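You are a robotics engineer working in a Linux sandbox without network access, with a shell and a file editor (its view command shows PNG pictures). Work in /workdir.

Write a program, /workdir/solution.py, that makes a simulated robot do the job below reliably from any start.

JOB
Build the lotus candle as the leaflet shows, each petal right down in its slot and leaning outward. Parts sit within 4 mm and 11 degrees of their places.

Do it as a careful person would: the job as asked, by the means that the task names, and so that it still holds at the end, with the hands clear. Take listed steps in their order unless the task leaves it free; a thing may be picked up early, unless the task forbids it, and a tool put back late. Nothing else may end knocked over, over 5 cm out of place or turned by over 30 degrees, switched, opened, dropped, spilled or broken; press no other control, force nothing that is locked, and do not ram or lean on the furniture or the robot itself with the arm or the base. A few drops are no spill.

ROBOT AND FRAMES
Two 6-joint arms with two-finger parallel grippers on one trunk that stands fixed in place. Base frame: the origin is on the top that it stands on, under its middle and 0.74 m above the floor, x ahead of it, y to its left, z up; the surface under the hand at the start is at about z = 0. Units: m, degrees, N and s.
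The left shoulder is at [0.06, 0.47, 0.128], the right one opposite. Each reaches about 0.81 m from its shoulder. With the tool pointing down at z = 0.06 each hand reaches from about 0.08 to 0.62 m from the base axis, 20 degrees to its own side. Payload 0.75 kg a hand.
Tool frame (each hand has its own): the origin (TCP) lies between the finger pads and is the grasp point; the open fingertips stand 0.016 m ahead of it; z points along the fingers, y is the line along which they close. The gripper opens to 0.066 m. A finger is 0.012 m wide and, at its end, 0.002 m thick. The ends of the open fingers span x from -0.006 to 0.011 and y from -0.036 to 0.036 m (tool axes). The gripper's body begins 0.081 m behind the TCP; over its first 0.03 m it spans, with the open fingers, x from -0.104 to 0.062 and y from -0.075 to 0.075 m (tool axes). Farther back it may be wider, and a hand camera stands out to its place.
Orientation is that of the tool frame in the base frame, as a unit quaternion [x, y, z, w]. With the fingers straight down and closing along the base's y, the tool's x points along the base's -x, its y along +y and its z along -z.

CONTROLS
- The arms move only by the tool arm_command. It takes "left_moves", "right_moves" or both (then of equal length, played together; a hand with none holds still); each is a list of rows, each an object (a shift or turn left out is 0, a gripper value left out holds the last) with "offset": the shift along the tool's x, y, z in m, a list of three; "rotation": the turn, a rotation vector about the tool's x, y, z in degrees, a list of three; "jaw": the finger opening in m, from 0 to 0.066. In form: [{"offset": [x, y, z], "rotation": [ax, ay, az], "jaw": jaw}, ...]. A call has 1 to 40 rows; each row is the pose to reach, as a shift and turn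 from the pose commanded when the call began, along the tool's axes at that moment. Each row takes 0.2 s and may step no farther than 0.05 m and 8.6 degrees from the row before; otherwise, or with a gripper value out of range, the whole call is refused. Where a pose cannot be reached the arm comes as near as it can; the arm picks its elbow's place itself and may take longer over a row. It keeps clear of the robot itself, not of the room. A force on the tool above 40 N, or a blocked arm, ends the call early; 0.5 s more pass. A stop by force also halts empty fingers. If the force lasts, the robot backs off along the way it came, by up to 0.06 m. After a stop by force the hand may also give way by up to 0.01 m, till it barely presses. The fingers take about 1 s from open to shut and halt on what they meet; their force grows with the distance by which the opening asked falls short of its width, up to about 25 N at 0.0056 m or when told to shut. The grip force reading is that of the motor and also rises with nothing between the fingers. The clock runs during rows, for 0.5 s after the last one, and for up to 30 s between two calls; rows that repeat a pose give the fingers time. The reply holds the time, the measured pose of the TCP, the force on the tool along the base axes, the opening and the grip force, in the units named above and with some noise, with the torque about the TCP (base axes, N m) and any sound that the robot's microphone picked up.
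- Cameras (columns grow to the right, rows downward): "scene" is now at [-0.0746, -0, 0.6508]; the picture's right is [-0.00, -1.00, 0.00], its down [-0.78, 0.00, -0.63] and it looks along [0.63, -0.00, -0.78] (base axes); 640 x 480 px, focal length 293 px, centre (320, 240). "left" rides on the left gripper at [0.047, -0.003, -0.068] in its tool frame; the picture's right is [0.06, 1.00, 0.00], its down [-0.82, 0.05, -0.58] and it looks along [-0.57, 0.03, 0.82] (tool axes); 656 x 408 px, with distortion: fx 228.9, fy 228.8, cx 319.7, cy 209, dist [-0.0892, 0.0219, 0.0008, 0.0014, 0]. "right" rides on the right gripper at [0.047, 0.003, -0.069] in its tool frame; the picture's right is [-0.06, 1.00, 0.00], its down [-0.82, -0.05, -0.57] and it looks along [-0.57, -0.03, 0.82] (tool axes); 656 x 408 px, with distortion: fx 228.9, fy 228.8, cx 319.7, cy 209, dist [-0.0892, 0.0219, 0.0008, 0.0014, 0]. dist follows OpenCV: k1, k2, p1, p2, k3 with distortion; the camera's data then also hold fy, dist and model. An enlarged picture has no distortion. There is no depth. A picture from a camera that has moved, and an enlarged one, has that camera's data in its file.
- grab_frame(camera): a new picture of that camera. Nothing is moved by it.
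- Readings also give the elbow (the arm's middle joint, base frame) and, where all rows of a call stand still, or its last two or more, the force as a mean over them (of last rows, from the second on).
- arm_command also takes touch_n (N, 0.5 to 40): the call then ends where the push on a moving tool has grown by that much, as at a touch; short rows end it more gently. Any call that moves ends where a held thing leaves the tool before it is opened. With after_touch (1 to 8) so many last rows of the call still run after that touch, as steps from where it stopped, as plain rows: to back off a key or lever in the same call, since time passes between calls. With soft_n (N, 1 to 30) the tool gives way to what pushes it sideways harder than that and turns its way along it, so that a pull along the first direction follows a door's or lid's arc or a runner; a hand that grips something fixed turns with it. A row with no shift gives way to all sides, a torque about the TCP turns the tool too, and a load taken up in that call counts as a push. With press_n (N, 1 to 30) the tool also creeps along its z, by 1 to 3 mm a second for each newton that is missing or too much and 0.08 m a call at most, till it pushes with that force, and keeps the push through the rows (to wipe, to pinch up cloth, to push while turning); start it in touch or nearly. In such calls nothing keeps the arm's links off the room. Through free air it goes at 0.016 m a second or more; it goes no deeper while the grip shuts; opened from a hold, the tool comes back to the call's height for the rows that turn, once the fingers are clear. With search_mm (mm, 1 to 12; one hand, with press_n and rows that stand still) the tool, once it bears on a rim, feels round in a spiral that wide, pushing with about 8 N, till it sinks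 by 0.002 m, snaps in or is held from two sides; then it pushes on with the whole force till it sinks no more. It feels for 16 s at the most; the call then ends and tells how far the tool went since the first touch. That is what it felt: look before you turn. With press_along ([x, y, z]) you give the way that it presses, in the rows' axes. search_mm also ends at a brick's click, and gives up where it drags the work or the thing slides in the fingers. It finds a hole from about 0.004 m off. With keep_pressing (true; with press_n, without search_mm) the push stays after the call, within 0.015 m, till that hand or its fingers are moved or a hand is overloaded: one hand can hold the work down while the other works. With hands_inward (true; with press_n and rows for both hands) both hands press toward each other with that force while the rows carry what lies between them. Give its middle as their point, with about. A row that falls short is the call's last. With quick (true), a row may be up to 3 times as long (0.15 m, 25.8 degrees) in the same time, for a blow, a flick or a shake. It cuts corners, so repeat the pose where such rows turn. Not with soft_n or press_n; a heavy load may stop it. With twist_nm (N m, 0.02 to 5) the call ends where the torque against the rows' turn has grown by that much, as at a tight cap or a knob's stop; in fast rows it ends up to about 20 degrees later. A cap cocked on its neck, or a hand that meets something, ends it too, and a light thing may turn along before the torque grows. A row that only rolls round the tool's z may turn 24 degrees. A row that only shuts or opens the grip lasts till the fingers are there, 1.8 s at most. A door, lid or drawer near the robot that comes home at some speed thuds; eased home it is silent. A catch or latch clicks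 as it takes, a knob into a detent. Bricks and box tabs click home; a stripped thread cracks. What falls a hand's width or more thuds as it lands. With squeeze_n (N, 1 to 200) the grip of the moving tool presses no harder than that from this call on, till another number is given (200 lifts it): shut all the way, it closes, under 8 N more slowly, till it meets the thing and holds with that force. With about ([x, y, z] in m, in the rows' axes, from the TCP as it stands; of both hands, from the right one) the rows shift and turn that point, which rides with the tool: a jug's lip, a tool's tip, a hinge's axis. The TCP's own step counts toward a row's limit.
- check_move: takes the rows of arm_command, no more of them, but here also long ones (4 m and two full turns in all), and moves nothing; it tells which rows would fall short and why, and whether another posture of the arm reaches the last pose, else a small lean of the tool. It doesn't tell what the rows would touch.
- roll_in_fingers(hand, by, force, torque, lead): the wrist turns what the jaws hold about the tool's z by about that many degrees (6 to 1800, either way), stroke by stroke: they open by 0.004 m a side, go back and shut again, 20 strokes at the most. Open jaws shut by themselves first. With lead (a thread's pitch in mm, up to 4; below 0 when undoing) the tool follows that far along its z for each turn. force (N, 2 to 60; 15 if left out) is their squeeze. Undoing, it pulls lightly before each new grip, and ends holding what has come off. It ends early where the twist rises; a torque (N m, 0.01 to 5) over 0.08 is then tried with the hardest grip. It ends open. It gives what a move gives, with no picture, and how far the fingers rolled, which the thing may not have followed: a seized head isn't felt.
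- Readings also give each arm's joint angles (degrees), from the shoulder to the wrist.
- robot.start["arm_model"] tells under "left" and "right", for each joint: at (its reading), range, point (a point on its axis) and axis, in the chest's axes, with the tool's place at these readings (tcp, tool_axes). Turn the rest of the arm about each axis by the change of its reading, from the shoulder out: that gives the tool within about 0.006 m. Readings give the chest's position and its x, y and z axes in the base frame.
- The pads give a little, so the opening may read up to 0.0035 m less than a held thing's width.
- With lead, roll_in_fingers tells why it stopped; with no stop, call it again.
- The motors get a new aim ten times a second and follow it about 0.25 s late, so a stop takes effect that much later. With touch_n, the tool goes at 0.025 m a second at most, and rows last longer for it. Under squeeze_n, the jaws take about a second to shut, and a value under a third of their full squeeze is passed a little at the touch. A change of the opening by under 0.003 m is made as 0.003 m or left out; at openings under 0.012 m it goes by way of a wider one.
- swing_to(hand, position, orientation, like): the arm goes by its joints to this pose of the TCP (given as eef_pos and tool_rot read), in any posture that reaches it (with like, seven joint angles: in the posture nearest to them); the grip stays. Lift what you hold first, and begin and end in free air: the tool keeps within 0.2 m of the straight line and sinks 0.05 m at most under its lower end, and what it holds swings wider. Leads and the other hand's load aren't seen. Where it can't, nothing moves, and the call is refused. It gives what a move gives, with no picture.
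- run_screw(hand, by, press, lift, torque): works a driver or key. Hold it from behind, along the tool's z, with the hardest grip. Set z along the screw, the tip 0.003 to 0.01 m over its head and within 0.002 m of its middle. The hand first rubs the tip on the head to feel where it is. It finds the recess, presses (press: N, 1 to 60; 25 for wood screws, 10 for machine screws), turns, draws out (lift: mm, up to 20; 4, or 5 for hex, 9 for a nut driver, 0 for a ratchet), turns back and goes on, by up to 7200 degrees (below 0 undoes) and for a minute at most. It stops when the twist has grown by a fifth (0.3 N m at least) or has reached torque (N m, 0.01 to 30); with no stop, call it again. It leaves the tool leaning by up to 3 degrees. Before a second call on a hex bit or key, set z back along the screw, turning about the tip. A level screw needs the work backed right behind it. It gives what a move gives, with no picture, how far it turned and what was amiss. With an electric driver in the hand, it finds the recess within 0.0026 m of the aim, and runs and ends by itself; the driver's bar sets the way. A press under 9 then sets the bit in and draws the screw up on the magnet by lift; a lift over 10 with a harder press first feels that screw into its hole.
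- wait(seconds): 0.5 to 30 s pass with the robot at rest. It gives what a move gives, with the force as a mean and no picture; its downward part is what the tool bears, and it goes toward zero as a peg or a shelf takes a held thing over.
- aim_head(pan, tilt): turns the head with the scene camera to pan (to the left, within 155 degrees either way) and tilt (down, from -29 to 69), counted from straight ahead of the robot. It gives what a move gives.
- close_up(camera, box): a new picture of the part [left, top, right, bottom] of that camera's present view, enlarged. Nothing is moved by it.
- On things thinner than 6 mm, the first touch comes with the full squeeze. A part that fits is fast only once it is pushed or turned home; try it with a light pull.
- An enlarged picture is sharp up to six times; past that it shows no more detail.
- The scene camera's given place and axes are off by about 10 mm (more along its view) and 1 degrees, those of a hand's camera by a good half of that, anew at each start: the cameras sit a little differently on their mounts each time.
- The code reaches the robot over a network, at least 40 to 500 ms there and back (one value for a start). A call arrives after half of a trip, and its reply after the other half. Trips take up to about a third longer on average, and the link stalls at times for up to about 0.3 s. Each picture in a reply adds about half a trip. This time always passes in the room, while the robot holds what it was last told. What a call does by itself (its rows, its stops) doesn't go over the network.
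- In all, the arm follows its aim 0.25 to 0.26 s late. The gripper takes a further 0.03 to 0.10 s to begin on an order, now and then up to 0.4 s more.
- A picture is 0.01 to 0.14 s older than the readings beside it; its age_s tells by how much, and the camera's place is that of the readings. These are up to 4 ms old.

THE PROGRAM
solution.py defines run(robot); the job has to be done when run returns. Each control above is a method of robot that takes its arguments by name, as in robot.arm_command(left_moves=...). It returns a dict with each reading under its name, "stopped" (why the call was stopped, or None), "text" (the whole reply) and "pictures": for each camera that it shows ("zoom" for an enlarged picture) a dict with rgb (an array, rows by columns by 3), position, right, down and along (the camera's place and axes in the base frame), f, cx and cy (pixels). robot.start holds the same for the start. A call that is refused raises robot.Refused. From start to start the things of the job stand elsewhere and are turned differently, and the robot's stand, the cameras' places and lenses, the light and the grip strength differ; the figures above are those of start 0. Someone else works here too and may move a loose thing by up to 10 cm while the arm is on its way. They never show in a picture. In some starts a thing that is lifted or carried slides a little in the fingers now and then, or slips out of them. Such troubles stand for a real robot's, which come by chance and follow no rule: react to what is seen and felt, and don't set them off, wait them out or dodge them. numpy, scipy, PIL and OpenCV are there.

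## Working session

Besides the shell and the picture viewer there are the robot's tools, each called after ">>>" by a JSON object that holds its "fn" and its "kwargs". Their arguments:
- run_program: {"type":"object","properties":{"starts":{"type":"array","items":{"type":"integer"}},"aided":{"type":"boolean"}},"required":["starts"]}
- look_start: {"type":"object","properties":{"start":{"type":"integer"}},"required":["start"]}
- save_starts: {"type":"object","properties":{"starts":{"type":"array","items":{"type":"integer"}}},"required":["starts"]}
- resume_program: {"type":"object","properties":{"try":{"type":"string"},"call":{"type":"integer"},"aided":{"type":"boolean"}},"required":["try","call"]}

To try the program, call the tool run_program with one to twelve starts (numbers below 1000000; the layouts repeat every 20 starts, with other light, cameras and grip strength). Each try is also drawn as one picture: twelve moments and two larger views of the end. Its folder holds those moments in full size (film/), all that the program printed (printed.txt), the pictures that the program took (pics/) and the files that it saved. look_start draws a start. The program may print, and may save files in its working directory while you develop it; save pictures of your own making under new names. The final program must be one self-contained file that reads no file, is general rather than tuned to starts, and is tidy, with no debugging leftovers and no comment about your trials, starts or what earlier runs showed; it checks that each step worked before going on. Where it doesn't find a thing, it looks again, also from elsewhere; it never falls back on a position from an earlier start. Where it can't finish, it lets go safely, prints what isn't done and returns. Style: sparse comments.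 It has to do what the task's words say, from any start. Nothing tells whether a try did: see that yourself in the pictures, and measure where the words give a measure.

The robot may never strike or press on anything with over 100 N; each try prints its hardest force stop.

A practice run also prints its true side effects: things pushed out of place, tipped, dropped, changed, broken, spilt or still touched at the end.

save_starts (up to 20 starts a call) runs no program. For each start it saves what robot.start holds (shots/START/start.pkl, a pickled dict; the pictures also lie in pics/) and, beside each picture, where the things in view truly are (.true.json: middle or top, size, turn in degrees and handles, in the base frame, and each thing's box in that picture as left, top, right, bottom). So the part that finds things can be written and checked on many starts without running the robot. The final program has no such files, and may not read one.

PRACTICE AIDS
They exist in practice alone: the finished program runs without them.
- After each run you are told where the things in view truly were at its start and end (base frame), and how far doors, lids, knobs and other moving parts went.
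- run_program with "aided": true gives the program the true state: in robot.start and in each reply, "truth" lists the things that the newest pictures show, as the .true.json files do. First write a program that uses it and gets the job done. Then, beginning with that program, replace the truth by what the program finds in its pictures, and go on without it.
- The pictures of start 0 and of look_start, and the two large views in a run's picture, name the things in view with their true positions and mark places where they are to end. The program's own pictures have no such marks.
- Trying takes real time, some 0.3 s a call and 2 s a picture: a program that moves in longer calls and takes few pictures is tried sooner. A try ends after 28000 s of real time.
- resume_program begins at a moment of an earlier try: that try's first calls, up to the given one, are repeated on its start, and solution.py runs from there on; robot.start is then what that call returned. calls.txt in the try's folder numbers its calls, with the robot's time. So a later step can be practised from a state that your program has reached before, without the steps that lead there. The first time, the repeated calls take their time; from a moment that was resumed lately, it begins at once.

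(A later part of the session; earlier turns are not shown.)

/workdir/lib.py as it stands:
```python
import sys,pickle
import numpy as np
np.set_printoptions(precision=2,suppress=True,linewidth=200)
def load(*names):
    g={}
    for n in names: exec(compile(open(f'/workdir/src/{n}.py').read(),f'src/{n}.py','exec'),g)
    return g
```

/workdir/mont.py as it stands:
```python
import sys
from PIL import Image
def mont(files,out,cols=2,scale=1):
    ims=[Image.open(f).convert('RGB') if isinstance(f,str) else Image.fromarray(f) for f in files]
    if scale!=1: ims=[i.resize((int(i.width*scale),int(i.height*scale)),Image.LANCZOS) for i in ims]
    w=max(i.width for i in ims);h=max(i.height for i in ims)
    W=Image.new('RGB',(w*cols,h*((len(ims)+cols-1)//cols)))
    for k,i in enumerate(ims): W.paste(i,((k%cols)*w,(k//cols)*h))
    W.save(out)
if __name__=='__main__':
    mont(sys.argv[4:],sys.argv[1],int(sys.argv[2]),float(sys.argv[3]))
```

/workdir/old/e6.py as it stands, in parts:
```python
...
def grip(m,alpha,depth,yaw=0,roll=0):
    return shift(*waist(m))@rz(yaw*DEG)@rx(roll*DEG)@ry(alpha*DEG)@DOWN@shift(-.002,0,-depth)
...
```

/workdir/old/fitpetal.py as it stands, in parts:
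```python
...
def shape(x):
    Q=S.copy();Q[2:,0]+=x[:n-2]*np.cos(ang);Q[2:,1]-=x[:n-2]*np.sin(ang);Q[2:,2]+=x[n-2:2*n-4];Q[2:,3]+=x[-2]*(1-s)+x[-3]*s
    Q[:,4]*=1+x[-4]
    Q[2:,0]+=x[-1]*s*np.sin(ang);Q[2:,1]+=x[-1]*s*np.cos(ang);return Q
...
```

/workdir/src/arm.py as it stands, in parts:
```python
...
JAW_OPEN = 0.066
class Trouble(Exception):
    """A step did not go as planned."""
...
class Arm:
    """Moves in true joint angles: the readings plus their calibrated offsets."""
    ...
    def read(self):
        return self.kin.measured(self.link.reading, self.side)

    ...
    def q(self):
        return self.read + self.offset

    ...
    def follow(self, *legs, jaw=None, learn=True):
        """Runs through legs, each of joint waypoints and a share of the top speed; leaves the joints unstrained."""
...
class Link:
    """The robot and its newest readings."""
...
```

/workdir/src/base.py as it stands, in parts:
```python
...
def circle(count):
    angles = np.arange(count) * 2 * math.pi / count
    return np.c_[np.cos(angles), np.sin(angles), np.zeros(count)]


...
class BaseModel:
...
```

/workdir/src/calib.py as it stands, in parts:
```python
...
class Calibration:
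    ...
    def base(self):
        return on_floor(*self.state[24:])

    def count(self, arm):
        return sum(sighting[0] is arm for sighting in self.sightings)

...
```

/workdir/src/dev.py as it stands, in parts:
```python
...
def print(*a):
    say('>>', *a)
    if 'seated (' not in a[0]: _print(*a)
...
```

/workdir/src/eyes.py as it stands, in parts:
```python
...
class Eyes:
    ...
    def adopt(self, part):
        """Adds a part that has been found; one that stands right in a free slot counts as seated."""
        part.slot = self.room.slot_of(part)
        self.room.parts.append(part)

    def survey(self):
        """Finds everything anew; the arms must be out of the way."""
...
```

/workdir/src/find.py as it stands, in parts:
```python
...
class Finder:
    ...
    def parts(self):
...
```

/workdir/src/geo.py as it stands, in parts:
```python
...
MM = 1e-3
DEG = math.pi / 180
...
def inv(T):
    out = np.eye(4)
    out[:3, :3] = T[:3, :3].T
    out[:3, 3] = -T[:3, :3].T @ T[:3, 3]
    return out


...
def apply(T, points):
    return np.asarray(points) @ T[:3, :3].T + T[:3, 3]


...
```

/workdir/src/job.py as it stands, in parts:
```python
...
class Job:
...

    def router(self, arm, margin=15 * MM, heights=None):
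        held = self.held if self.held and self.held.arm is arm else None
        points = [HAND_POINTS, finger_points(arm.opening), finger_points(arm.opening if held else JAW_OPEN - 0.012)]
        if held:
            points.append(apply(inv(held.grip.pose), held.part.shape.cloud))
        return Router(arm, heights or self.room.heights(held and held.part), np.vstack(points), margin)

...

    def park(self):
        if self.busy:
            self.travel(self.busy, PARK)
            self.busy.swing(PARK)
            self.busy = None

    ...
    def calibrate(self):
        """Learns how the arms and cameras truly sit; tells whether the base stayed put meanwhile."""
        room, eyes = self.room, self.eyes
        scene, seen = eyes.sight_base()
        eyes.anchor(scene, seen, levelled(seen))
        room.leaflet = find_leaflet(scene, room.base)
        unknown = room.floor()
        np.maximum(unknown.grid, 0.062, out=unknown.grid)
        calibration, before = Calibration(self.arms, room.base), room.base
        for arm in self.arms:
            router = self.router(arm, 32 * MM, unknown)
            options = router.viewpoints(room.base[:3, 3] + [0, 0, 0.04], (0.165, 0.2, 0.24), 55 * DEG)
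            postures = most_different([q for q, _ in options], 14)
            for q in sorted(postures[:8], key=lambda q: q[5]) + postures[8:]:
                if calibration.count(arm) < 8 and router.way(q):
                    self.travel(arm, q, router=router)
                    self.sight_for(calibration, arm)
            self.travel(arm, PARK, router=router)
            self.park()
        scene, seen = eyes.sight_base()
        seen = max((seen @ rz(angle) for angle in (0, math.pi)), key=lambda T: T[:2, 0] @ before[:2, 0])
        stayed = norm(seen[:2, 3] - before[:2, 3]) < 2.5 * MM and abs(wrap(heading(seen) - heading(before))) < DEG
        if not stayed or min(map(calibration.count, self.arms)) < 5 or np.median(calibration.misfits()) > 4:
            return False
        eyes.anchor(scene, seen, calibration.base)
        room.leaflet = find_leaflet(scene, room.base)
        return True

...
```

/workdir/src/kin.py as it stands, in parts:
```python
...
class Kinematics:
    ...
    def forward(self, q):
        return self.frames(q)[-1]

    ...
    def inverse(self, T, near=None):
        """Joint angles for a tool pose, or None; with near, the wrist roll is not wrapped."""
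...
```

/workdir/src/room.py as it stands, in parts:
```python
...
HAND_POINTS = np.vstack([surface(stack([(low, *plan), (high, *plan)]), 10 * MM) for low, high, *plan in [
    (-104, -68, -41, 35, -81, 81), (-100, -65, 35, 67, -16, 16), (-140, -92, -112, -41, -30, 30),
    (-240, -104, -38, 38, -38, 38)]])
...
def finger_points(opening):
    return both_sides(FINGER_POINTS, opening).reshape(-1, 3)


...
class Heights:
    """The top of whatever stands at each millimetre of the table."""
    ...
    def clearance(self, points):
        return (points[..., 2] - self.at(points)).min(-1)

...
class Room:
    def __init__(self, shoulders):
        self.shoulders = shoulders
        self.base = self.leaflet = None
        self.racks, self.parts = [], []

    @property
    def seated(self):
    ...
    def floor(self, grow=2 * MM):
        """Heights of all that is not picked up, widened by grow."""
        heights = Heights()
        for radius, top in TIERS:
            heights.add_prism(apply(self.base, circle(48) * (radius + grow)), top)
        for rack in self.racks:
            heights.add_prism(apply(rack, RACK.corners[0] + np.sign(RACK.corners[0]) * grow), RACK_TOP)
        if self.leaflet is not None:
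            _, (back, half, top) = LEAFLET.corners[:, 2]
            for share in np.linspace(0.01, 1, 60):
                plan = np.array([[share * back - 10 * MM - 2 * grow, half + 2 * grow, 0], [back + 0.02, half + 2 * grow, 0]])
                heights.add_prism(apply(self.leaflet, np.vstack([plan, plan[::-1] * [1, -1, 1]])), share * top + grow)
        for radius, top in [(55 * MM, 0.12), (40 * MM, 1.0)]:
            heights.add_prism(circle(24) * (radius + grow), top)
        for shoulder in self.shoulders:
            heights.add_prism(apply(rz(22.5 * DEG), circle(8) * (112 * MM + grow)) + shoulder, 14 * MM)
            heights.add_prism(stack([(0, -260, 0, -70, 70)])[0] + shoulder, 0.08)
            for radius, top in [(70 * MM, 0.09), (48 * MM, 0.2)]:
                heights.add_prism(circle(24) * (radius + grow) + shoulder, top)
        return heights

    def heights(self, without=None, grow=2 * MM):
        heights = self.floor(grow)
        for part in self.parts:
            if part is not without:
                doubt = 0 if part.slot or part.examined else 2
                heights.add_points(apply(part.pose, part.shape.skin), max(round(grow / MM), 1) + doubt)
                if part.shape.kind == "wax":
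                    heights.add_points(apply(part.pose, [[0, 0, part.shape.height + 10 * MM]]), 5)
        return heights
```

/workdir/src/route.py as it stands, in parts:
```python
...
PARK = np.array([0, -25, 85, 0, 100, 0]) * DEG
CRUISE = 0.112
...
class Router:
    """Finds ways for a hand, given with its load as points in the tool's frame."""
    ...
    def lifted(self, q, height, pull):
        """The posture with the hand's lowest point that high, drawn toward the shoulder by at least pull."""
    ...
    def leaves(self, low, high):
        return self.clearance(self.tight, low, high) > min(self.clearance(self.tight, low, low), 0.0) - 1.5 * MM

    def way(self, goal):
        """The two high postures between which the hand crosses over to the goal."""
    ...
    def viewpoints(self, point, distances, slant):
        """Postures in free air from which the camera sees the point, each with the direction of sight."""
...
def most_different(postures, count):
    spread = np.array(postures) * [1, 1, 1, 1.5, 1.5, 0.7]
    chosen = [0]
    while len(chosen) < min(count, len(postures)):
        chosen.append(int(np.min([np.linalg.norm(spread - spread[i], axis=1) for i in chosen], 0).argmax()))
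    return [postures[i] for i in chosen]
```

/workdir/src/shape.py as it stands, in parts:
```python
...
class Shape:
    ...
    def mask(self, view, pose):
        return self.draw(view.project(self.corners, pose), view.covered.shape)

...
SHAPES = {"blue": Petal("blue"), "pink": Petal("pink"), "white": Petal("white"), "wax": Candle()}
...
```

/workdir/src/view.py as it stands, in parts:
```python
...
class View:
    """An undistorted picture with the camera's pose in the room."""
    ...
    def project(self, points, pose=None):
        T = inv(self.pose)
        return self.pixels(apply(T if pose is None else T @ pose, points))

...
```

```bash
        """Brings the part's foot right over the slot; returns the base as the hand sees it."""
        arm, part, base = self.held.arm, self.held.part, self.room.base
        for _ in range(4):
            fit = self.eyes.fit_slots(self.see_held(0.038), 2)
            if fit.score > 0.4 and fit.count > 15:
                base = fit.pose
            goal = tool_at(3 * MM, base)
            miss = apply(goal @ inv(self.held.grip.pose), np.zeros(3)) - part.pose[:3, 3]
            if norm(miss[:2]) < 0.7 * MM and gap(goal, arm.pose)[1] < 2 * DEG:
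                break
            arm.glide(goal, 0.2)
            if norm(miss[:2]) < 1.5 * MM and norm((arm.pose - goal)[:2, 3]) < 0.6 * MM:
                break
        return base

    def follow_base(self):
        print("The base is not where it was; looking for it.")
        arm = self.held.arm
        aside = shift(0.27, 0.8 * arm.kin.shoulder[1], 0.17) @ DOWN
        self.travel(arm, self.reach(arm, aside))
        self.eyes.track_base(self.eyes.scene())

    def let_go(self):
        arm, opening = self.held.arm, self.held.grip.opening
        self.held = None
        arm.set_jaw(opening)
        back = arm.pose @ shift(z=-STANDOFF)
        arm.glide(back if arm.allows(arm.kin.inverse(back, arm.q), 0.0) else arm.pose @ shift(z=-STANDOFF / 2), 0.3)

    def lay(self, pose):
        arm, part, planned = self.held.arm, self.held.part, self.held.grip
        self.travel(arm, self.reach(arm, moved(pose, [0, 0, STANDOFF]) @ planned.pose))
        self.see_held(0.04)
        if gap(planned.pose, self.held.grip.pose)[1] > 6 * DEG:
            return
        tool = pose @ planned.pose
        lowest = apply(tool @ inv(self.held.grip.pose), part.shape.corners)[..., 2].min()
        arm.glide(moved(tool, [0, 0, max(0.0, 0.3 * MM - lowest)]), 0.2)
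        self.let_go()
        rested = part.shape.resting(rz(math.atan2(-pose[0, 1], pose[1, 1])) @ ry(part.shape.rest))
        part.pose = moved(rested, apply(pose, part.shape.middle) * [1, 1, 0])
        part.examined = gap(part.pose, pose)[1] < 20 * DEG

    def set_down(self):
        """Lowers whatever is held onto a free spot, as it hangs."""
        arm, part, grip = self.held.arm, self.held.part, self.held.grip
        planner = Planner(self.room, self.arms, lenient=True)
        points = np.vstack([apply(inv(grip.pose), part.shape.cloud), finger_points(grip.opening)])
        for spot, yaw in itertools.product(planner.free_spots(part), range(0, 360, 30)):
            tool = shift(*spot) @ rz(yaw * DEG) @ DOWN
            tool = moved(tool, [0, 0, MM - apply(tool, points)[:, 2].min()])
            if planner.strain(arm, tool, grip, STANDOFF, part) < NEVER:
                self.travel(arm, self.reach(arm, moved(tool, [0, 0, STANDOFF])))
                arm.glide(tool, 0.2)
                self.let_go()
                part.pose, part.examined = moved(part.shape.resting(ry(part.shape.rest)), spot), False
                return
        raise Trouble("no free spot on the table")

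    # ---- the whole

    def open_slots(self):
        """The free slots of the present step, and those of later steps with the same kind of part."""
        steps = [free for step in STEPS for free in [[slot for slot in step if slot not in self.room.seated]] if free]
        slots = steps[0] if steps else []
        return slots, [slot for step in steps[1:] for slot in step if slot[0] == slots[0][0]]

    def advance(self):
        """Takes the next step; tells whether anything is left to try."""
        slots, later = self.open_slots()
        kind = slots[0][0] if slots else "done"
        if self.held:
            self.deliver(slots)
            return True
        if self.surveyed != kind:
            self.park()
            self.eyes.survey()
            self.surveyed = kind
            return True
        if not slots:
            return False
        parts = [part for part in self.room.parts if part.shape.kind == kind and not part.slot]
        unsure = [part for part in parts if not (part.racked or part.examined)]
        if unsure:
            self.examine(min(unsure, key=lambda part: norm(part.middle - (self.busy or self.arms[0]).pose[:3, 3])))
            return True
        hop = Planner(self.room, self.arms).next_hop(slots, later)
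        hop = hop or Planner(self.room, self.arms, lenient=True).next_hop(slots, later)
        if hop:
            self.fetch(hop)
            return True
        self.searches += 1
        return self.searches < 6 and not parts and self.search(SHAPES[kind])

    def recover(self):
        """Backs off upward after a stop and makes sure of what the hand holds."""
        arm = self.busy
        if arm:
            router = self.router(arm)
            arm.follow(([router.lifted(arm.q, min(apply(arm.pose, router.points)[:, 2].min() + 0.04, CRUISE), 0)], 0.3),
                       learn=False)
            arm.swing(arm.q)
        if self.held and self.held.arm.opening < 5 * MM:
            self.room.parts.remove(self.held.part)
            self.held = None

    def build(self):
        for arm in self.arms:
            arm.swing(PARK)
        if not any(self.calibrate() for _ in range(3)):
            raise Trouble("the arms could not be calibrated")
        troubles, shaken = 0, False
        for _ in range(200):
            try:
                if shaken:
                    self.recover()
                    shaken = False
                if not self.advance():
                    return
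            except (Trouble, self.link.robot.Refused) as trouble:
                print(f"Trouble: {trouble}")
                troubles, shaken, self.surveyed = troubles + 1, True, None
                if troubles > 15:
                    raise

    def finish(self):
        if self.held:
            self.set_down()
        self.park()


def run(robot):
    job = Job(robot)
    for stage in (job.build, job.finish):
        try:
            stage()
        except (Trouble, robot.Refused) as trouble:
            print(f"Giving up: {trouble}")
    missing = [f"{NAMES[kind]} {index + 1}" for step in STEPS for kind, index in step if (kind, index) not in job.room.seated]
    print("Not seated: " + ", ".join(missing) if missing else "The lotus candle is built.")
E
python - <<'E'
p='/workdir/src/eyes.py';s=open(p).read()
s=s.replace('''NEEDED = {''','''NAMES = {"blue": "blue petal", "pink": "pink petal", "white": "white petal", "wax": "candle"}
NEEDED = {''')
s=s.replace('''    def sight_base(self):''','''    def base_in_place(self, view):
        fit = self.fit_flower(view, self.room.base, [0], 5)
        far, turned = gap(self.room.base, levelled(fit.pose))
        if fit.score > 0.45 and (far > 2 * MM or turned > DEG):
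            self.room.move_base(levelled(fit.pose))
        return fit.score > 0.45

    def identify(self, views, shape, point):
        """The part of that shape near the point, as these hand views show it, or None."""
        room = self.room
        for i, rack in enumerate(room.racks):
            if np.abs(apply(inv(rack), point)[:2]).max() < 0.16:
                with ExitStack() as hiding:
                    for view in views:
                        hiding.enter_context(covering(view, self.masks(view, room.parts)))
                    room.racks[i] = align(RACK, views, rack, level_prior(rack, 2, 0.5), [4, 3, 2, 1.5]).pose
        best, top = None, 0.45
        for view in views:
            finder = Finder(view, shape, room, room.parts)
            for anchor in sorted(finder.anchors(), key=lambda anchor: norm(anchor - view.project(point)))[:2]:
                part, score = finder.part_at(anchor, views, 0.85) if top < 0.7 else (None, 0.0)
                if score > top:
                    best, top = part, score
        if best and not best.racked:
            best.pose = room.settled(best, finder.fit(best.pose, False, True, views).pose)
        if best:
            best.examined = True
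        return best

    def sight_base(self):''')
open(p,'w').write(s)
p='/workdir/src/geo.py';s=open(p).read()
s=s.replace("from contextlib import contextmanager","from contextlib import ExitStack, contextmanager")
open(p,'w').write(s)
p='/workdir/src/room.py';s=open(p).read()
s=s.replace('''    def move_base(self, base):''','''    @staticmethod
    def sits(pose, seat, height):
        """Whether a part stands upright in that seat, at most that far above it."""
        miss = inv(seat) @ pose
        return norm(miss[:2, 3]) < 3 * MM and abs(miss[2, 3]) < height and tilt(miss) < 9 * DEG

    def slot_of(self, part):
        kind = part.shape.kind
        for slot in [(kind, i) for i in range(RINGS[kind][0] if kind in RINGS else 1)]:
            facing = kind == "wax" or gap(self.seat(slot), part.pose)[1] < 10 * DEG
            if slot not in self.seated and facing and self.sits(part.pose, self.seat(slot), 2 * MM):
                return slot
        return None

    @staticmethod
    def settled(part, pose):
        """The pose, brought down or up onto the table or a rack where it nearly lies on one."""
        if part.racked:
            return pose
        lowest = apply(pose, part.shape.corners)[..., 2].min()
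        level = min((0.0, RACK_TOP), key=lambda z: abs(z - lowest))
        return moved(pose, [0, 0, level - lowest]) if abs(level - lowest) < 3.5 * MM else pose

    def move_base(self, base):''')
open(p,'w').write(s)
p='/workdir/src/plan.py';s=open(p).read()
s=s.replace("def seating(self, arm, grip, slot):","def seating(self, arm, grip, slot, without=None):").replace("HOVER + shape.depth, None), turned)","HOVER + shape.depth, without), turned)")
open(p,'w').write(s)
E
cat > src/dev.py <<'E'


# ---- development only
import pickle, time, traceback
LOG = []
def _sh(T):
    return '[%.1f %.1f %.1f|%.1f %.1f %.1f]' % (*(T[:3, 3] * 1e3), *(Rotation.from_matrix(T[:3, :3]).as_euler('ZYX') / DEG))
def _shv(T):
    v = to_vector(T); return '[%.1f %.1f %.1f|%.1f %.1f %.1f]' % (*(v[:3] * 1e3), *(v[3:] / DEG))
OUT = []
JOB = []
def say(*a):
    j = JOB[0]
    OUT.append('%6.1f #%d ' % (j.link.reading['time_s'], CALLS[0]) + ' '.join(str(x) for x in a))
CALLS = [0]
_print = print
def print(*a):
    say('>>', *a)
    if 'seated (' not in a[0]: _print(*a)
def wrap_method(cls, name, after=None, before=None):
    old = getattr(cls, name)
    def new(self, *a, **k):
        if before: before(self, *a, **k)
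        t = time.process_time()
        r = old(self, *a, **k)
        if after: after(self, r, time.process_time() - t, *a, **k)
        return r
    setattr(cls, name, new)
def _call(self, r, t, name, **k):
    CALLS[0] += 1
    snd = [l for l in r.get('text', '').split('\n') if 'sound' in l.lower() or 'heard' in l.lower()]
    if r.get('stopped') or snd: say('CALL', name, r.get('stopped'), snd)
wrap_method(Link, 'call', _call)
_vinit = View.__init__
def _view(self, picture, *a, **k):
    _vinit(self, picture, *a, **k)
    self.n = len(LOG)
    p = dict(picture); p['rgb'] = cv2.imencode('.jpg', picture['rgb'][..., ::-1], [1, 96])[1]
    LOG.append(dict(p=p, view=self.pose, cast=self.cast, call=CALLS[0], room=_room(JOB[0].room), fits=[]))
View.__init__ = _view
def _room(r):
    return dict(base=r.base, leaflet=r.leaflet, racks=list(r.racks), parts=[(p.shape.kind, p.pose, p.racked, p.slot, p.examined) for p in r.parts])
def _hand(self, v, t, arm, *a, **k):
    LOG[v.n].update(covered=cv2.imencode('.png', v.covered)[1], side=arm.side, tool=arm.pose, opening=arm.opening)
wrap_method(Eyes, 'hand', _hand)
def _fp(self, f, t, v, part, prior, *a, **k):
    LOG[v.n]['fits'].append((part.shape.kind, f.pose)); C = shift(*part.shape.middle)
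    say('  v%d part %.2f n%d' % (v.n, f.score, f.count), _shv(inv(part.pose @ C) @ f.pose @ C))
wrap_method(Eyes, 'fit_part', _fp)
def _fs(self, f, t, v, *a, **k):
    LOG[v.n]['fits'].append(('base', f.pose)); say('  v%d base %.2f n%d' % (v.n, f.score, f.count), _shv(inv(self.room.base) @ f.pose))
wrap_method(Eyes, 'fit_slots', _fs); wrap_method(Eyes, 'fit_flower', _fs)
def _add(self, r, t, arm, v, f): say('  v%d cal %s %.2f' % (v.n, arm.side, f.score), np.round(arm.offset / DEG, 1), 'misfit %.1f' % np.median(self.misfits()))
wrap_method(Calibration, 'add', _add)
wrap_method(Job, 'calibrate', lambda s, r, t: say('calibrated', r, _sh(s.room.base)))
wrap_method(Eyes, 'survey', lambda s, r, t: say('survey %.0fs v%d' % (t, len(LOG) - 1), len(s.room.racks), ' '.join('%s%s(%d,%d)' % (p.shape.kind[:2], 'R' if p.racked else 'L', *(p.middle[:2] * 1e3)) for p in s.room.parts if not p.slot), 'seated', len(s.room.seated)))
def _id(s, r, t, views, *a):
    if r: [LOG[v.n]['fits'].append((r.shape.kind, r.pose)) for v in views]
    say('identify %.0fs' % t, [v.n for v in views], r and (_sh(r.pose), r.racked))
wrap_method(Eyes, 'identify', _id)
wrap_method(Finder, 'part_at', lambda s, r, t, a, views, e: len(views) > 1 and say('   part_at %.2f' % r[1]))
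wrap_method(Planner, 'next_hop', lambda s, h, t, *a: say('plan %.0fs' % t, h and '%s %s %s->%s p%d k%.1f c%.1f open%d' % (h.arm.side, 'R' if h.part.racked else 'L', _sh(h.source), h.slot or ('table', h.goal), h.grip.pitch / DEG, h.grip.cost, h.cost, (h.grip.opening - h.grip.width) * 1e3 + .5)))
def _sj(s, r, t, o, **k): say('  jaw %.1f -> %.1f' % (o * 1e3, s.opening * 1e3))
wrap_method(Arm, 'set_jaw', _sj)
def _gl(s, r, t, goal, *a, **k):
    e = (s.pose - goal)[:3, 3] * 1e3
    if norm(e) > 1: say('  glide miss', np.round(e, 1))
wrap_method(Arm, 'glide', _gl)
_sits = Room.sits
def sits(pose, seat, h):
    r = _sits(pose, seat, h)
    if norm((pose - seat)[:3, 3]) < .02: say('  sits', r, _shv(inv(seat) @ pose))
    return r
Room.sits = staticmethod(sits)
for n in ('seat', 'lay', 'set_down', 'recover', 'search', 'follow_base', 'examine'):
    wrap_method(Job, n, before=lambda s, *a, n=n, **k: say(n, a[0] if n == 'seat' else _sh(a[0]) if n == 'lay' else ''))
_jinit = Job.__init__
def _job(self, robot):
    _jinit(self, robot); JOB.append(self)
Job.__init__ = _job
_run = run
def run(robot):
    try:
        _run(robot)
    except Exception:
        _print(traceback.format_exc()[-1500:])
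    finally:
        j = JOB[0]; _print('time %.0f calls %d seated %d' % (j.link.reading['time_s'], CALLS[0], len(j.room.seated)))
        open('dev.txt', 'w').write('\n'.join(OUT) + '\n')
        pickle.dump(dict(log=LOG, room=_room(j.room), arms={a.side: (a.offset, a.mount, a.cast) for a in j.arms}), open('log.pkl', 'wb'))
E
cat > build.sh <<'E'
#!/bin/bash
# ./build.sh [dev]
cd /workdir/src && cat geo.py kin.py view.py base.py shape.py room.py find.py arm.py calib.py plan.py route.py eyes.py job.py ${1:+dev.py} > ../solution.py && cd .. && python -c "import ast;ast.parse(open('solution.py').read())" && wc -l solution.py
E
chmod +x build.sh && ./build.sh dev && python -m pyflakes solution.py 2>&1 | head; python -c "
import pickle;d=pickle.load(open('shots/0/start.pkl','rb'));print({k:v for k,v in d['pictures']['left'].items() if k!='rgb'})"
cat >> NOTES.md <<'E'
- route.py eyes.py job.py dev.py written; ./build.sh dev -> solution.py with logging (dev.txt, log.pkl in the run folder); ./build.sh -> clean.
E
```

```text
2329 solution.py
python3.13: No module named pyflakes
{'position': array([0.2704, 0.1555, 0.2913]), 'right': array([-0.0591,  0.9982,  0.0079]), 'down': array([0.8217, 0.0443, 0.5683]), 'along': array([ 0.5669,  0.0401, -0.8228]), 'f': 228.9, 'cx': 319.7, 'cy': 209.0, 'fy': 228.8, 'dist': array([-0.0892,  0.0219,  0.0008,  0.0014,  0.    ]), 'model': 'radial', 'age_s': 0.047}
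```

>>> {"fn": "run_program", "kwargs": {"starts": [0]}}

```text
start 0: the program ran to its end; ended at 237 s after 113 calls; force stops 0; side effects: none; picture: runs/014_start0/film.png
truly, at the start (base frame, m): lotus base middle [0.342, 0.015, 0.026], turned -94.0 degrees; lotus petal middle [0.224, 0.357, 0.035], turned -99.0 degrees; lotus petal middle [0.212, 0.288, 0.035], turned -99.0 degrees; lotus petal middle [0.201, 0.219, 0.035], turned -99.0 degrees; lotus petal middle [0.321, 0.399, 0.002], turned 84.0 degrees; lotus petal middle [0.281, 0.277, 0.035], turned -99.0 degrees; lotus petal middle [0.27, 0.208, 0.035], turned -99.0 degrees; lotus petal middle [0.497, 0.228, 0.002], turned 56.0 degrees; lotus petal middle [0.342, 0.214, 0.035], turned -99.0 degrees; lotus petal middle [0.188, -0.28, 0.039], turned -57.0 degrees; lotus petal middle [0.226, -0.339, 0.039], turned -57.0 degrees; lotus petal middle [0.264, -0.398, 0.039], turned -57.0 degrees; lotus petal middle [0.247, -0.242, 0.039], turned -57.0 degrees; lotus petal middle [0.285, -0.301, 0.039], turned -57.0 degrees; lotus petal middle [0.323, -0.36, 0.039], turned -57.0 degrees; lotus petal middle [0.295, -0.201, 0.038], turned -57.0 degrees
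truly, at the end (base frame, m): lotus base middle [0.342, 0.015, 0.026], turned -94.0 degrees; lotus petal middle [0.224, 0.357, 0.035], turned -99.0 degrees; lotus petal middle [0.212, 0.288, 0.035], turned -99.0 degrees; lotus petal middle [0.201, 0.219, 0.035], turned -99.0 degrees; lotus petal middle [0.321, 0.399, 0.002], turned 84.0 degrees; lotus petal middle [0.281, 0.277, 0.035], turned -99.0 degrees; lotus petal middle [0.27, 0.208, 0.035], turned -99.0 degrees; lotus petal middle [0.497, 0.228, 0.002], turned 56.0 degrees; lotus petal middle [0.342, 0.214, 0.035], turned -99.0 degrees; lotus petal middle [0.188, -0.28, 0.039], turned -57.0 degrees; lotus petal middle [0.226, -0.339, 0.039], turned -57.0 degrees; lotus petal middle [0.264, -0.398, 0.039], turned -57.0 degrees; lotus petal middle [0.247, -0.242, 0.039], turned -57.0 degrees; lotus petal middle [0.285, -0.301, 0.039], turned -57.0 degrees; lotus petal middle [0.323, -0.36, 0.039], turned -57.0 degrees; lotus petal middle [0.295, -0.201, 0.038], turned -57.0 degrees
Giving up: the arms could not be calibrated
Not seated: blue petal 1, blue petal 3, blue petal 5, blue petal 7, blue petal 2, blue petal 4, blue petal 6, blue petal 8, pink petal 2, pink petal 4, pink petal 6, pink petal 1, pink petal 3, pink petal 5, white petal 1, white petal 2, white petal 3, white petal 4, candle 1
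time 236 calls 113 seated 0
```

```bash
cd /workdir && ls runs/014_start0 runs/014_start0/pics | head -20; cat runs/014_start0/dev.txt | head -40; wc -l src/*.py
cat > sv.py <<'E'
# sv.py run n n n ... : draws logged views with their fits
from lib import *
import glob
globals().update(load('geo','kin','view','base','shape','room'))
from mont import mont
def getlog(run): return pickle.load(open(glob.glob(f'/workdir/runs/{run}*/log.pkl')[0],'rb'))
def getview(e):
    p=dict(e['p']);p['rgb']=cv2.imdecode(p['rgb'],1)[...,::-1].copy();v=View(p,e['view'],e['cast'])
    if 'covered' in e: v.covered=cv2.imdecode(e['covered'],0)
    return v,p['rgb']
if __name__=='__main__':
    d=getlog(sys.argv[1]);ims=[]
    for n in sys.argv[2:]:
        e=d['log'][int(n)];v,im=getview(e)
        cv2.drawContours(im,cv2.findContours(v.covered,1,1)[0],-1,(255,0,255),1)
        for k,P in e['fits']:
            if k=='base':
                for u in v.project(BaseModel().upper,P): cv2.circle(im,tuple(int(x) for x in u.clip(-99,9999)),1,(255,0,0),-1)
            else: cv2.drawContours(im,cv2.findContours(SHAPES[k].mask(v,P),0,1)[0],-1,(255,255,0),1)
        cv2.putText(im,n,(5,20),0,.7,(255,0,0),2);ims.append(cv2.resize(im,(640,640*im.shape[0]//im.shape[1]),interpolation=cv2.INTER_AREA))
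    mont(ims,'v/a.png',min(len(ims),3 if len(ims)>4 else 2),.75 if len(ims)>4 else 1)
E
```

```text
runs/014_start0:
calls.txt
dev.txt
film
film.png
log.pkl
pics
printed.txt
solution.py

runs/014_start0/pics:
000_left.json
000_left.png
000_right.json
000_right.png
000_scene.json
000_scene.png
003_zoom.json
003_zoom.png
004_zoom.json
  16.4 #10   v2 cal left 0.75 [-0.9  0.   0.1  3.8  0.6  1.3] misfit 0.1
  21.1 #12   v3 cal left 0.81 [-0.8 -0.1 -0.   3.2  1.1  2.1] misfit 0.4
  25.6 #14   v4 cal left 0.76 [-0.8 -0.2  0.1  3.3  1.5  2. ] misfit 0.3
  30.6 #16   v5 cal left 0.75 [-0.8 -0.2  0.1  3.3  1.5  2.1] misfit 0.6
  33.8 #18   v6 cal left 0.75 [-0.8 -0.2  0.2  3.3  1.5  2.1] misfit 0.8
  37.8 #20   v7 cal left 0.81 [-0.8 -0.2  0.1  3.3  1.5  2.1] misfit 0.8
  42.2 #22   v8 cal left 0.85 [-0.8 -0.2  0.1  3.3  1.5  2.1] misfit 1.1
  45.5 #24   v9 cal left 0.83 [-0.8 -0.2  0.1  3.3  1.5  2. ] misfit 1.1
  62.2 #30   v10 cal right 0.85 [ 1.1  0.3  0.3 -0.5 -2.1  0.1] misfit 1.0
  79.2 #39 calibrated False [346.5 21.4 0.0|-4.0 0.0 0.0]
  93.4 #47   v15 cal left 0.74 [-0.9 -0.   0.1  3.8  0.6  1.3] misfit 0.1
  98.4 #49   v16 cal left 0.81 [-0.8 -0.  -0.1  3.2  1.2  2.1] misfit 0.5
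 103.0 #51   v17 cal left 0.76 [-0.8 -0.2  0.   3.3  1.5  2. ] misfit 0.4
 108.0 #53   v18 cal left 0.77 [-0.8 -0.2  0.1  3.3  1.5  2.1] misfit 0.7
 111.2 #55   v19 cal left 0.75 [-0.8 -0.2  0.1  3.3  1.5  2. ] misfit 0.9
 115.4 #57   v20 cal left 0.84 [-0.8 -0.2  0.1  3.3  1.5  2.1] misfit 0.9
 119.8 #59   v21 cal left 0.85 [-0.8 -0.2  0.1  3.3  1.5  2.1] misfit 0.9
 123.0 #61   v22 cal left 0.82 [-0.8 -0.2  0.1  3.3  1.5  2. ] misfit 0.9
 139.7 #67   v23 cal right 0.85 [ 1.1  0.3  0.3 -0.5 -2.1  0.1] misfit 0.9
 158.0 #76 calibrated False [346.4 21.4 0.0|-4.0 0.0 0.0]
 171.6 #84   v28 cal left 0.76 [-0.9 -0.   0.1  3.8  0.6  1.3] misfit 0.1
 176.1 #86   v29 cal left 0.81 [-0.8  0.  -0.2  3.2  1.2  2.1] misfit 0.4
 180.7 #88   v30 cal left 0.76 [-0.8 -0.1  0.   3.3  1.5  2. ] misfit 0.3
 185.6 #90   v31 cal left 0.75 [-0.8 -0.1  0.   3.3  1.6  2.1] misfit 1.0
 189.0 #92   v32 cal left 0.74 [-0.8 -0.2  0.1  3.3  1.5  2.1] misfit 1.3
 193.0 #94   v33 cal left 0.84 [-0.8 -0.2  0.1  3.3  1.5  2.1] misfit 1.2
 197.5 #96   v34 cal left 0.85 [-0.8 -0.2  0.1  3.3  1.5  2.1] misfit 1.1
 200.7 #98   v35 cal left 0.83 [-0.8 -0.2  0.1  3.3  1.5  2.1] misfit 1.0
 217.4 #104   v36 cal right 0.85 [ 1.1  0.3  0.3 -0.5 -2.1  0.1] misfit 1.0
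 235.7 #113 calibrated False [346.4 21.4 0.0|-4.0 0.0 0.0]
 235.7 #113 >> Giving up: the arms could not be calibrated
 235.7 #113 >> Not seated: blue petal 1, blue petal 3, blue petal 5, blue petal 7, blue petal 2, blue petal 4, blue petal 6, blue petal 8, pink petal 2, pink petal 4, pink petal 6, pink petal 1, pink petal 3, pink petal 5, white petal 1, white petal 2, white petal 3, white petal 4, candle 1
   192 src/arm.py
   116 src/base.py
    54 src/calib.py
    90 src/dev.py
   229 src/eyes.py
   186 src/find.py
   102 src/geo.py
   405 src/job.py
    68 src/kin.py
   282 src/plan.py
   151 src/room.py
    79 src/route.py
   178 src/shape.py
   197 src/view.py
  2329 total
```

```bash
cd /workdir && sed -n 26,36p runs/014_start0/calls.txt | cut -c1-150; cat > t8.py <<'E'
from sv import *
globals().update(load('geo','kin','view','base','shape','room','find','arm','calib','plan','route'))
class R: pass
r=R();r.start=pickle.load(open('shots/0/start.pkl','rb'));link=Link(r);arms=[Arm(link,h) for h in('left','right')]
d=getlog('014');room=Room([a.kin.shoulder*[1,1,0] for a in arms]);room.base=d['room']['base'];room.leaflet=d['room']['leaflet'];print(room.leaflet[:3])
u=room.floor();np.maximum(u.grid,.062,out=u.grid)
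for arm in arms:
    ro=Router(arm,u,np.vstack([HAND_POINTS,finger_points(.066)]),.032)
    o=ro.viewpoints(room.base[:3,3]+[0,0,.04],(.165,.2,.24),55*DEG);P=most_different([q for q,_ in o],14);print(len(o))
    P=sorted(P[:8],key=lambda q:q[5])
    for a,b in zip([PARK]+P,P):
        type(arm).q=property(lambda s:a);print(np.round(b/DEG),arm.kin.forward(b)[:3,3],ro.way(b) is not None,ro.clearance(ro.roomy,b,b))
E
python t8.py
```

```text
26 52.1 s arm_command
27 52.9 s swing_to
28 59.0 s arm_command
29 62.2 s arm_command
30 62.3 s close_up
31 73.6 s arm_command
32 76.8 s arm_command
33 78.4 s arm_command
34 79.2 s swing_to
35 79.3 s close_up
36 79.4 s close_up
[[ 1.    0.02  0.    0.52]
 [-0.02  1.    0.   -0.12]
 [ 0.    0.    1.    0.  ]]
391
[  64.    4.  108.  -20.   35. -163.] [0.3  0.06 0.15] True 0.031553294386948566
[  33.   43.   45.   36.   99. -143.] [0.43 0.09 0.16] True 0.0360080192797953
[ 79.  18.  83. -37.  75. -53.] [0.27 0.04 0.18] True 0.05871555943061846
[ 39.   2. 108.  36.  51. -40.] [0.33 0.13 0.16] True 0.03786909976010244
[ 64.   2. 114. -22.  31.  19.] [0.29 0.08 0.13] True 0.016418732506481404
[58. 38. 52. -0. 90. 58.] [0.35 0.02 0.13] True 0.019693645218196734
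[ 44.  14. 102.  37.  44. 101.] [0.35 0.07 0.11] True 0.000360356110402818
[ 65.   4. 109. -21.  34. 159.] [0.29 0.06 0.14] True 0.018348570936513597
313
[  81.   34.   57.  -36.   84. -157.] [0.26 0.04 0.18] True 0.05129773274086394
[  45.   16.   94.   34.   48. -133.] [ 0.36 -0.05  0.14] True 0.008538264238168933
[ 46.  44.  31.  19. 103. -69.] [ 0.39 -0.03  0.19] True 0.07197663795372605
[ 65.   2. 107. -19.  38. -43.] [ 0.29 -0.06  0.17] True 0.037669201160500376
[55. 29. 70. 11. 67. 51.] [ 0.35 -0.01  0.12] True 0.004575275976068244
[ 68.  11. 101. -23.  37. 123.] [ 0.29 -0.02  0.14] True 0.011154715867036327
[ 41.  48.  39.  36.  95. 163.] [ 0.4  -0.02  0.14] True 0.01262245698667254
[ 82.  34.  58. -36.  83. 165.] [0.25 0.04 0.17] True 0.04066095065042105
```

```bash
cd /workdir && cat >> t8.py <<'E'
e=d['log'][10];arm=arms[1];arm.offset,arm.mount,_=d['arms']['right'];q0=arm.kin.inverse(e['tool']);print(q0/DEG,e['opening'])
type(arm).q=property(lambda s:q0)
for b in P[1:3]:
    a_,b_=ro.lifted(q0,CRUISE,0),ro.lifted(b,CRUISE,0);print(ro.way(b) is not None,ro.leaves(q0,a_),ro.leaves(b,b_),ro.clearance(ro.roomy,a_,a_),ro.clearance(ro.roomy,a_,b_))
for n in (0,11,13):print(d['log'][n+1]['room']['leaflet'])
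E
python t8.py | tail -18; python sv.py 014 0 10
```

```text
[ 46.  44.  31.  19. 103. -69.] [ 0.39 -0.03  0.19] True 0.07197663795372605
[ 65.   2. 107. -19.  38. -43.] [ 0.29 -0.06  0.17] True 0.037669201160500376
[55. 29. 70. 11. 67. 51.] [ 0.35 -0.01  0.12] True 0.004575275976068244
[ 68.  11. 101. -23.  37. 123.] [ 0.29 -0.02  0.14] True 0.011154715867036327
[ 41.  48.  39.  36.  95. 163.] [ 0.4  -0.02  0.14] True 0.01262245698667254
[ 82.  34.  58. -36.  83. 165.] [0.25 0.04 0.17] True 0.04066095065042105
[  80.6    33.89   57.04  -35.69   83.74 -157.1 ] 0.0659
True True True 0.05146225322893877 0.011006534404150808
True True True 0.05146225322893877 0.04711428479449237
None
[[ 1.    0.02  0.    0.52]
 [-0.02  1.    0.   -0.12]
 [ 0.    0.    1.    0.  ]
 [ 0.    0.    0.    1.  ]]
[[ 1.    0.02  0.    0.52]
 [-0.02  1.    0.   -0.12]
 [ 0.    0.    1.    0.  ]
 [ 0.    0.    0.    1.  ]]
```

```bash
cd /workdir && cat > solution.py <<'E'
def run(robot):
    print(robot.start["text"])
E
```

```text
(no output)
```

>>> {"fn": "resume_program", "kwargs": {"try": "014_start0", "call": 29}}

```text
start 0: the program ran to its end; ended at 62 s after 0 calls; force stops 0; side effects: none; picture: runs/015_start0/film.png
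truly, at the start (base frame, m): lotus base middle [0.342, 0.015, 0.026], turned -94.0 degrees; lotus petal middle [0.224, 0.357, 0.035], turned -99.0 degrees; lotus petal middle [0.212, 0.288, 0.035], turned -99.0 degrees; lotus petal middle [0.201, 0.219, 0.035], turned -99.0 degrees; lotus petal middle [0.321, 0.399, 0.002], turned 84.0 degrees; lotus petal middle [0.281, 0.277, 0.035], turned -99.0 degrees; lotus petal middle [0.27, 0.208, 0.035], turned -99.0 degrees; lotus petal middle [0.497, 0.228, 0.002], turned 56.0 degrees; lotus petal middle [0.342, 0.214, 0.035], turned -99.0 degrees; lotus petal middle [0.188, -0.28, 0.039], turned -57.0 degrees; lotus petal middle [0.226, -0.339, 0.039], turned -57.0 degrees; lotus petal middle [0.264, -0.398, 0.039], turned -57.0 degrees; lotus petal middle [0.247, -0.242, 0.039], turned -57.0 degrees; lotus petal middle [0.285, -0.301, 0.039], turned -57.0 degrees; lotus petal middle [0.323, -0.36, 0.039], turned -57.0 degrees; lotus petal middle [0.295, -0.201, 0.038], turned -57.0 degrees
truly, at the end (base frame, m): lotus base middle [0.342, 0.015, 0.026], turned -94.0 degrees; lotus petal middle [0.224, 0.357, 0.035], turned -99.0 degrees; lotus petal middle [0.212, 0.288, 0.035], turned -99.0 degrees; lotus petal middle [0.201, 0.219, 0.035], turned -99.0 degrees; lotus petal middle [0.321, 0.399, 0.002], turned 84.0 degrees; lotus petal middle [0.281, 0.277, 0.035], turned -99.0 degrees; lotus petal middle [0.27, 0.208, 0.035], turned -99.0 degrees; lotus petal middle [0.497, 0.228, 0.002], turned 56.0 degrees; lotus petal middle [0.342, 0.214, 0.035], turned -99.0 degrees; lotus petal middle [0.188, -0.28, 0.039], turned -57.0 degrees; lotus petal middle [0.226, -0.339, 0.039], turned -57.0 degrees; lotus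 petal middle [0.264, -0.398, 0.039], turned -57.0 degrees; lotus petal middle [0.247, -0.242, 0.039], turned -57.0 degrees; lotus petal middle [0.285, -0.301, 0.039], turned -57.0 degrees; lotus petal middle [0.323, -0.36, 0.039], turned -57.0 degrees; lotus petal middle [0.295, -0.201, 0.038], turned -57.0 degrees
time_s: 62.2
left_eef_pos: [0.3215, 0.4775, 0.3893]
left_tool_rot: [0.016, 0.982, 0.031, 0.185]
left_contact_force: [0.5, -0.5, -0.2]
left_wrist_torque: [-0.01, -0.11, -0.03]
left_opening: 0.0659
left_grasp_force: 0.1
left_joint angles: [1.0, -24.7, 0.0, 84.8, -3.5, 98.6, -2.0]
left_elbow: [-0.0109, 0.4709, 0.426]
right_eef_pos: [0.2622, 0.0397, 0.1773]
right_tool_rot: [0.824, 0.475, 0.268, 0.155]
right_contact_force: [-1.7, -7.0, -4.1]
right_wrist_torque: [0.24, 0.01, 0.17]
right_opening: 0.0659
right_grasp_force: 0.1
right_joint angles: [80.6, 33.9, 0.0, 57.0, -35.7, 83.7, -157.1]
right_elbow: [0.0961, -0.256, 0.344]
right joints allow a turn about the tool's z of: [330.0, -10.0]
chest position: [0.0, -0.0002, 0.1281]
chest axes: [[1.0, 0.0, 0.0], [0.0, 1.0, 0.0], [0.0, 0.0, 1.0]]
head pan, tilt: [0.0, 51.1]
```

```bash
cd /workdir && python - <<'E'
p='src/job.py';s=open(p).read()
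a=s.index("    def router(self");b=s.index("    def park(self")
s=s[:a]+'''    def router(self, arm, share=1.0):
        held = self.held if self.held and self.held.arm is arm else None
        points = [HAND_POINTS, finger_points(arm.opening), finger_points(arm.opening if held else JAW_OPEN - 0.012)]
        if held:
            points.append(apply(inv(held.grip.pose), held.part.shape.cloud))
        margin = 32 * MM if self.room.clutter else 15 * MM
        return Router(arm, self.room.heights(held and held.part), np.vstack(points), share * margin)

    def travel(self, arm, goal, jaw=None, descend=True):
        """Crosses over to above the goal and, unless told not to, goes down to it."""
        if self.busy not in (None, arm):
            self.park()
        self.busy = arm
        way = next(filter(None, (self.router(arm, share).way(goal) for share in (1.0, 0.6, 0.2))), None)
        if way is None:
            raise Trouble(f"no free way for the {arm.side} arm")
        arm.follow(([way[0]], 0.7), ([way[1]], 1.0), *[([goal], 0.6)] * descend, jaw=jaw)

'''+s[b:]
s=s.replace('''        unknown = room.floor()
        np.maximum(unknown.grid, 0.062, out=unknown.grid)
''','')
s=s.replace('''            router = self.router(arm, 32 * MM, unknown)
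            options = router.viewpoints(''','''            options = self.router(arm, 1.1).viewpoints(''')
s=s.replace('''                if calibration.count(arm) < 8 and router.way(q):
                    self.travel(arm, q, router=router)
''','''                if calibration.count(arm) < 8 and self.router(arm, 0.6).way(q):
                    self.travel(arm, q)
''')
s=s.replace('''            self.travel(arm, PARK, router=router)
''','')
open(p,'w').write(s)
p='src/room.py';s=open(p).read()
s=s.replace('''        self.racks, self.parts = [], []
''','''        self.racks, self.parts = [], []
        self.clutter = 62 * MM
''')
s=s.replace('''        heights = self.floor(grow)
''','''        """Heights of everything; until the table has been surveyed, clutter is taken to stand all over it."""
        heights = Heights(np.maximum(self.floor(grow).grid, self.clutter, dtype=np.float32))
''')
s=s.replace("[(55 * MM, 0.12), (40 * MM, 1.0)]","[(55 * MM, 0.12), (34 * MM, 1.0)]")
open(p,'w').write(s)
p='src/eyes.py';s=open(p).read()
s=s.replace('''                room.parts.append(part)
''','''                room.parts.append(part)
        room.clutter = 0.0
''') if s.endswith("                room.parts.append(part)\n") and s.count("                room.parts.append(part)\n")==1 else 1/0
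open(p,'w').write(s)
E
./build.sh dev
```

```text
2329 solution.py
```

>>> {"fn": "run_program", "kwargs": {"starts": [0]}}

```text
start 0: the program ran to its end; ended at 1343 s after 909 calls; force stops 0; side effects: none; picture: runs/016_start0/film.png
truly, at the start (base frame, m): lotus base middle [0.342, 0.015, 0.026], turned -94.0 degrees; lotus petal middle [0.224, 0.357, 0.035], turned -99.0 degrees; lotus petal middle [0.212, 0.288, 0.035], turned -99.0 degrees; lotus petal middle [0.201, 0.219, 0.035], turned -99.0 degrees; lotus petal middle [0.321, 0.399, 0.002], turned 84.0 degrees; lotus petal middle [0.281, 0.277, 0.035], turned -99.0 degrees; lotus petal middle [0.27, 0.208, 0.035], turned -99.0 degrees; lotus petal middle [0.497, 0.228, 0.002], turned 56.0 degrees; lotus petal middle [0.342, 0.214, 0.035], turned -99.0 degrees; lotus petal middle [0.188, -0.28, 0.039], turned -57.0 degrees; lotus petal middle [0.226, -0.339, 0.039], turned -57.0 degrees; lotus petal middle [0.264, -0.398, 0.039], turned -57.0 degrees; lotus petal middle [0.247, -0.242, 0.039], turned -57.0 degrees; lotus petal middle [0.285, -0.301, 0.039], turned -57.0 degrees; lotus petal middle [0.323, -0.36, 0.039], turned -57.0 degrees; lotus petal middle [0.295, -0.201, 0.038], turned -57.0 degrees
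truly, at the end (base frame, m): lotus base middle [0.342, 0.015, 0.026], turned -94.0 degrees; lotus petal middle [0.383, 0.095, 0.04], turned -27.0 degrees; lotus petal middle [0.314, 0.1, 0.04], turned 18.0 degrees; lotus petal middle [0.427, 0.043, 0.04], turned -72.0 degrees; lotus petal middle [0.302, -0.065, 0.04], turned 153.0 degrees; lotus petal middle [0.37, -0.07, 0.04], turned -162.0 degrees; lotus petal middle [0.262, 0.055, 0.04], turned 63.0 degrees; lotus petal middle [0.422, -0.026, 0.04], turned -117.0 degrees; lotus petal middle [0.257, -0.013, 0.04], turned 108.0 degrees; lotus petal middle [0.376, 0.064, 0.057], turned -34.0 degrees; lotus petal middle [0.402, 0.01, 0.057], turned -94.0 degrees; lotus petal middle [0.316, 0.069, 0.057], turned 26.0 degrees; lotus petal middle [0.368, -0.039, 0.057], turned -154.0 degrees; lotus petal middle [0.282, 0.02, 0.057], turned 86.0 degrees; lotus petal middle [0.308, -0.034, 0.057], turned 146.0 degrees; lotus petal middle [0.32, 0.04, 0.069], turned 41.0 degrees
Trouble: the candle does not go into its slot
Trouble: the candle does not go into its slot
Trouble: the candle does not go into its slot
Trouble: the candle does not go into its slot
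Trouble: the candle does not go into its slot
Trouble: the candle does not go into its slot
Trouble: the candle does not go into its slot
Trouble: the candle does not go into its slot
Trouble: the candle does not go into its slot
Trouble: the candle does not go into its slot
Trouble: the candle does not go into its slot
Trouble: the candle does not go into its slot
Trouble: the candle does not go into its slot
Trouble: the candle does not go into its slot
Trouble: the candle does not go into its slot
Trouble: the candle does not go into its slot
Giving up: the candle does not go into its slot
Not seated: candle 1
time 1343 calls 909 seated 18
```

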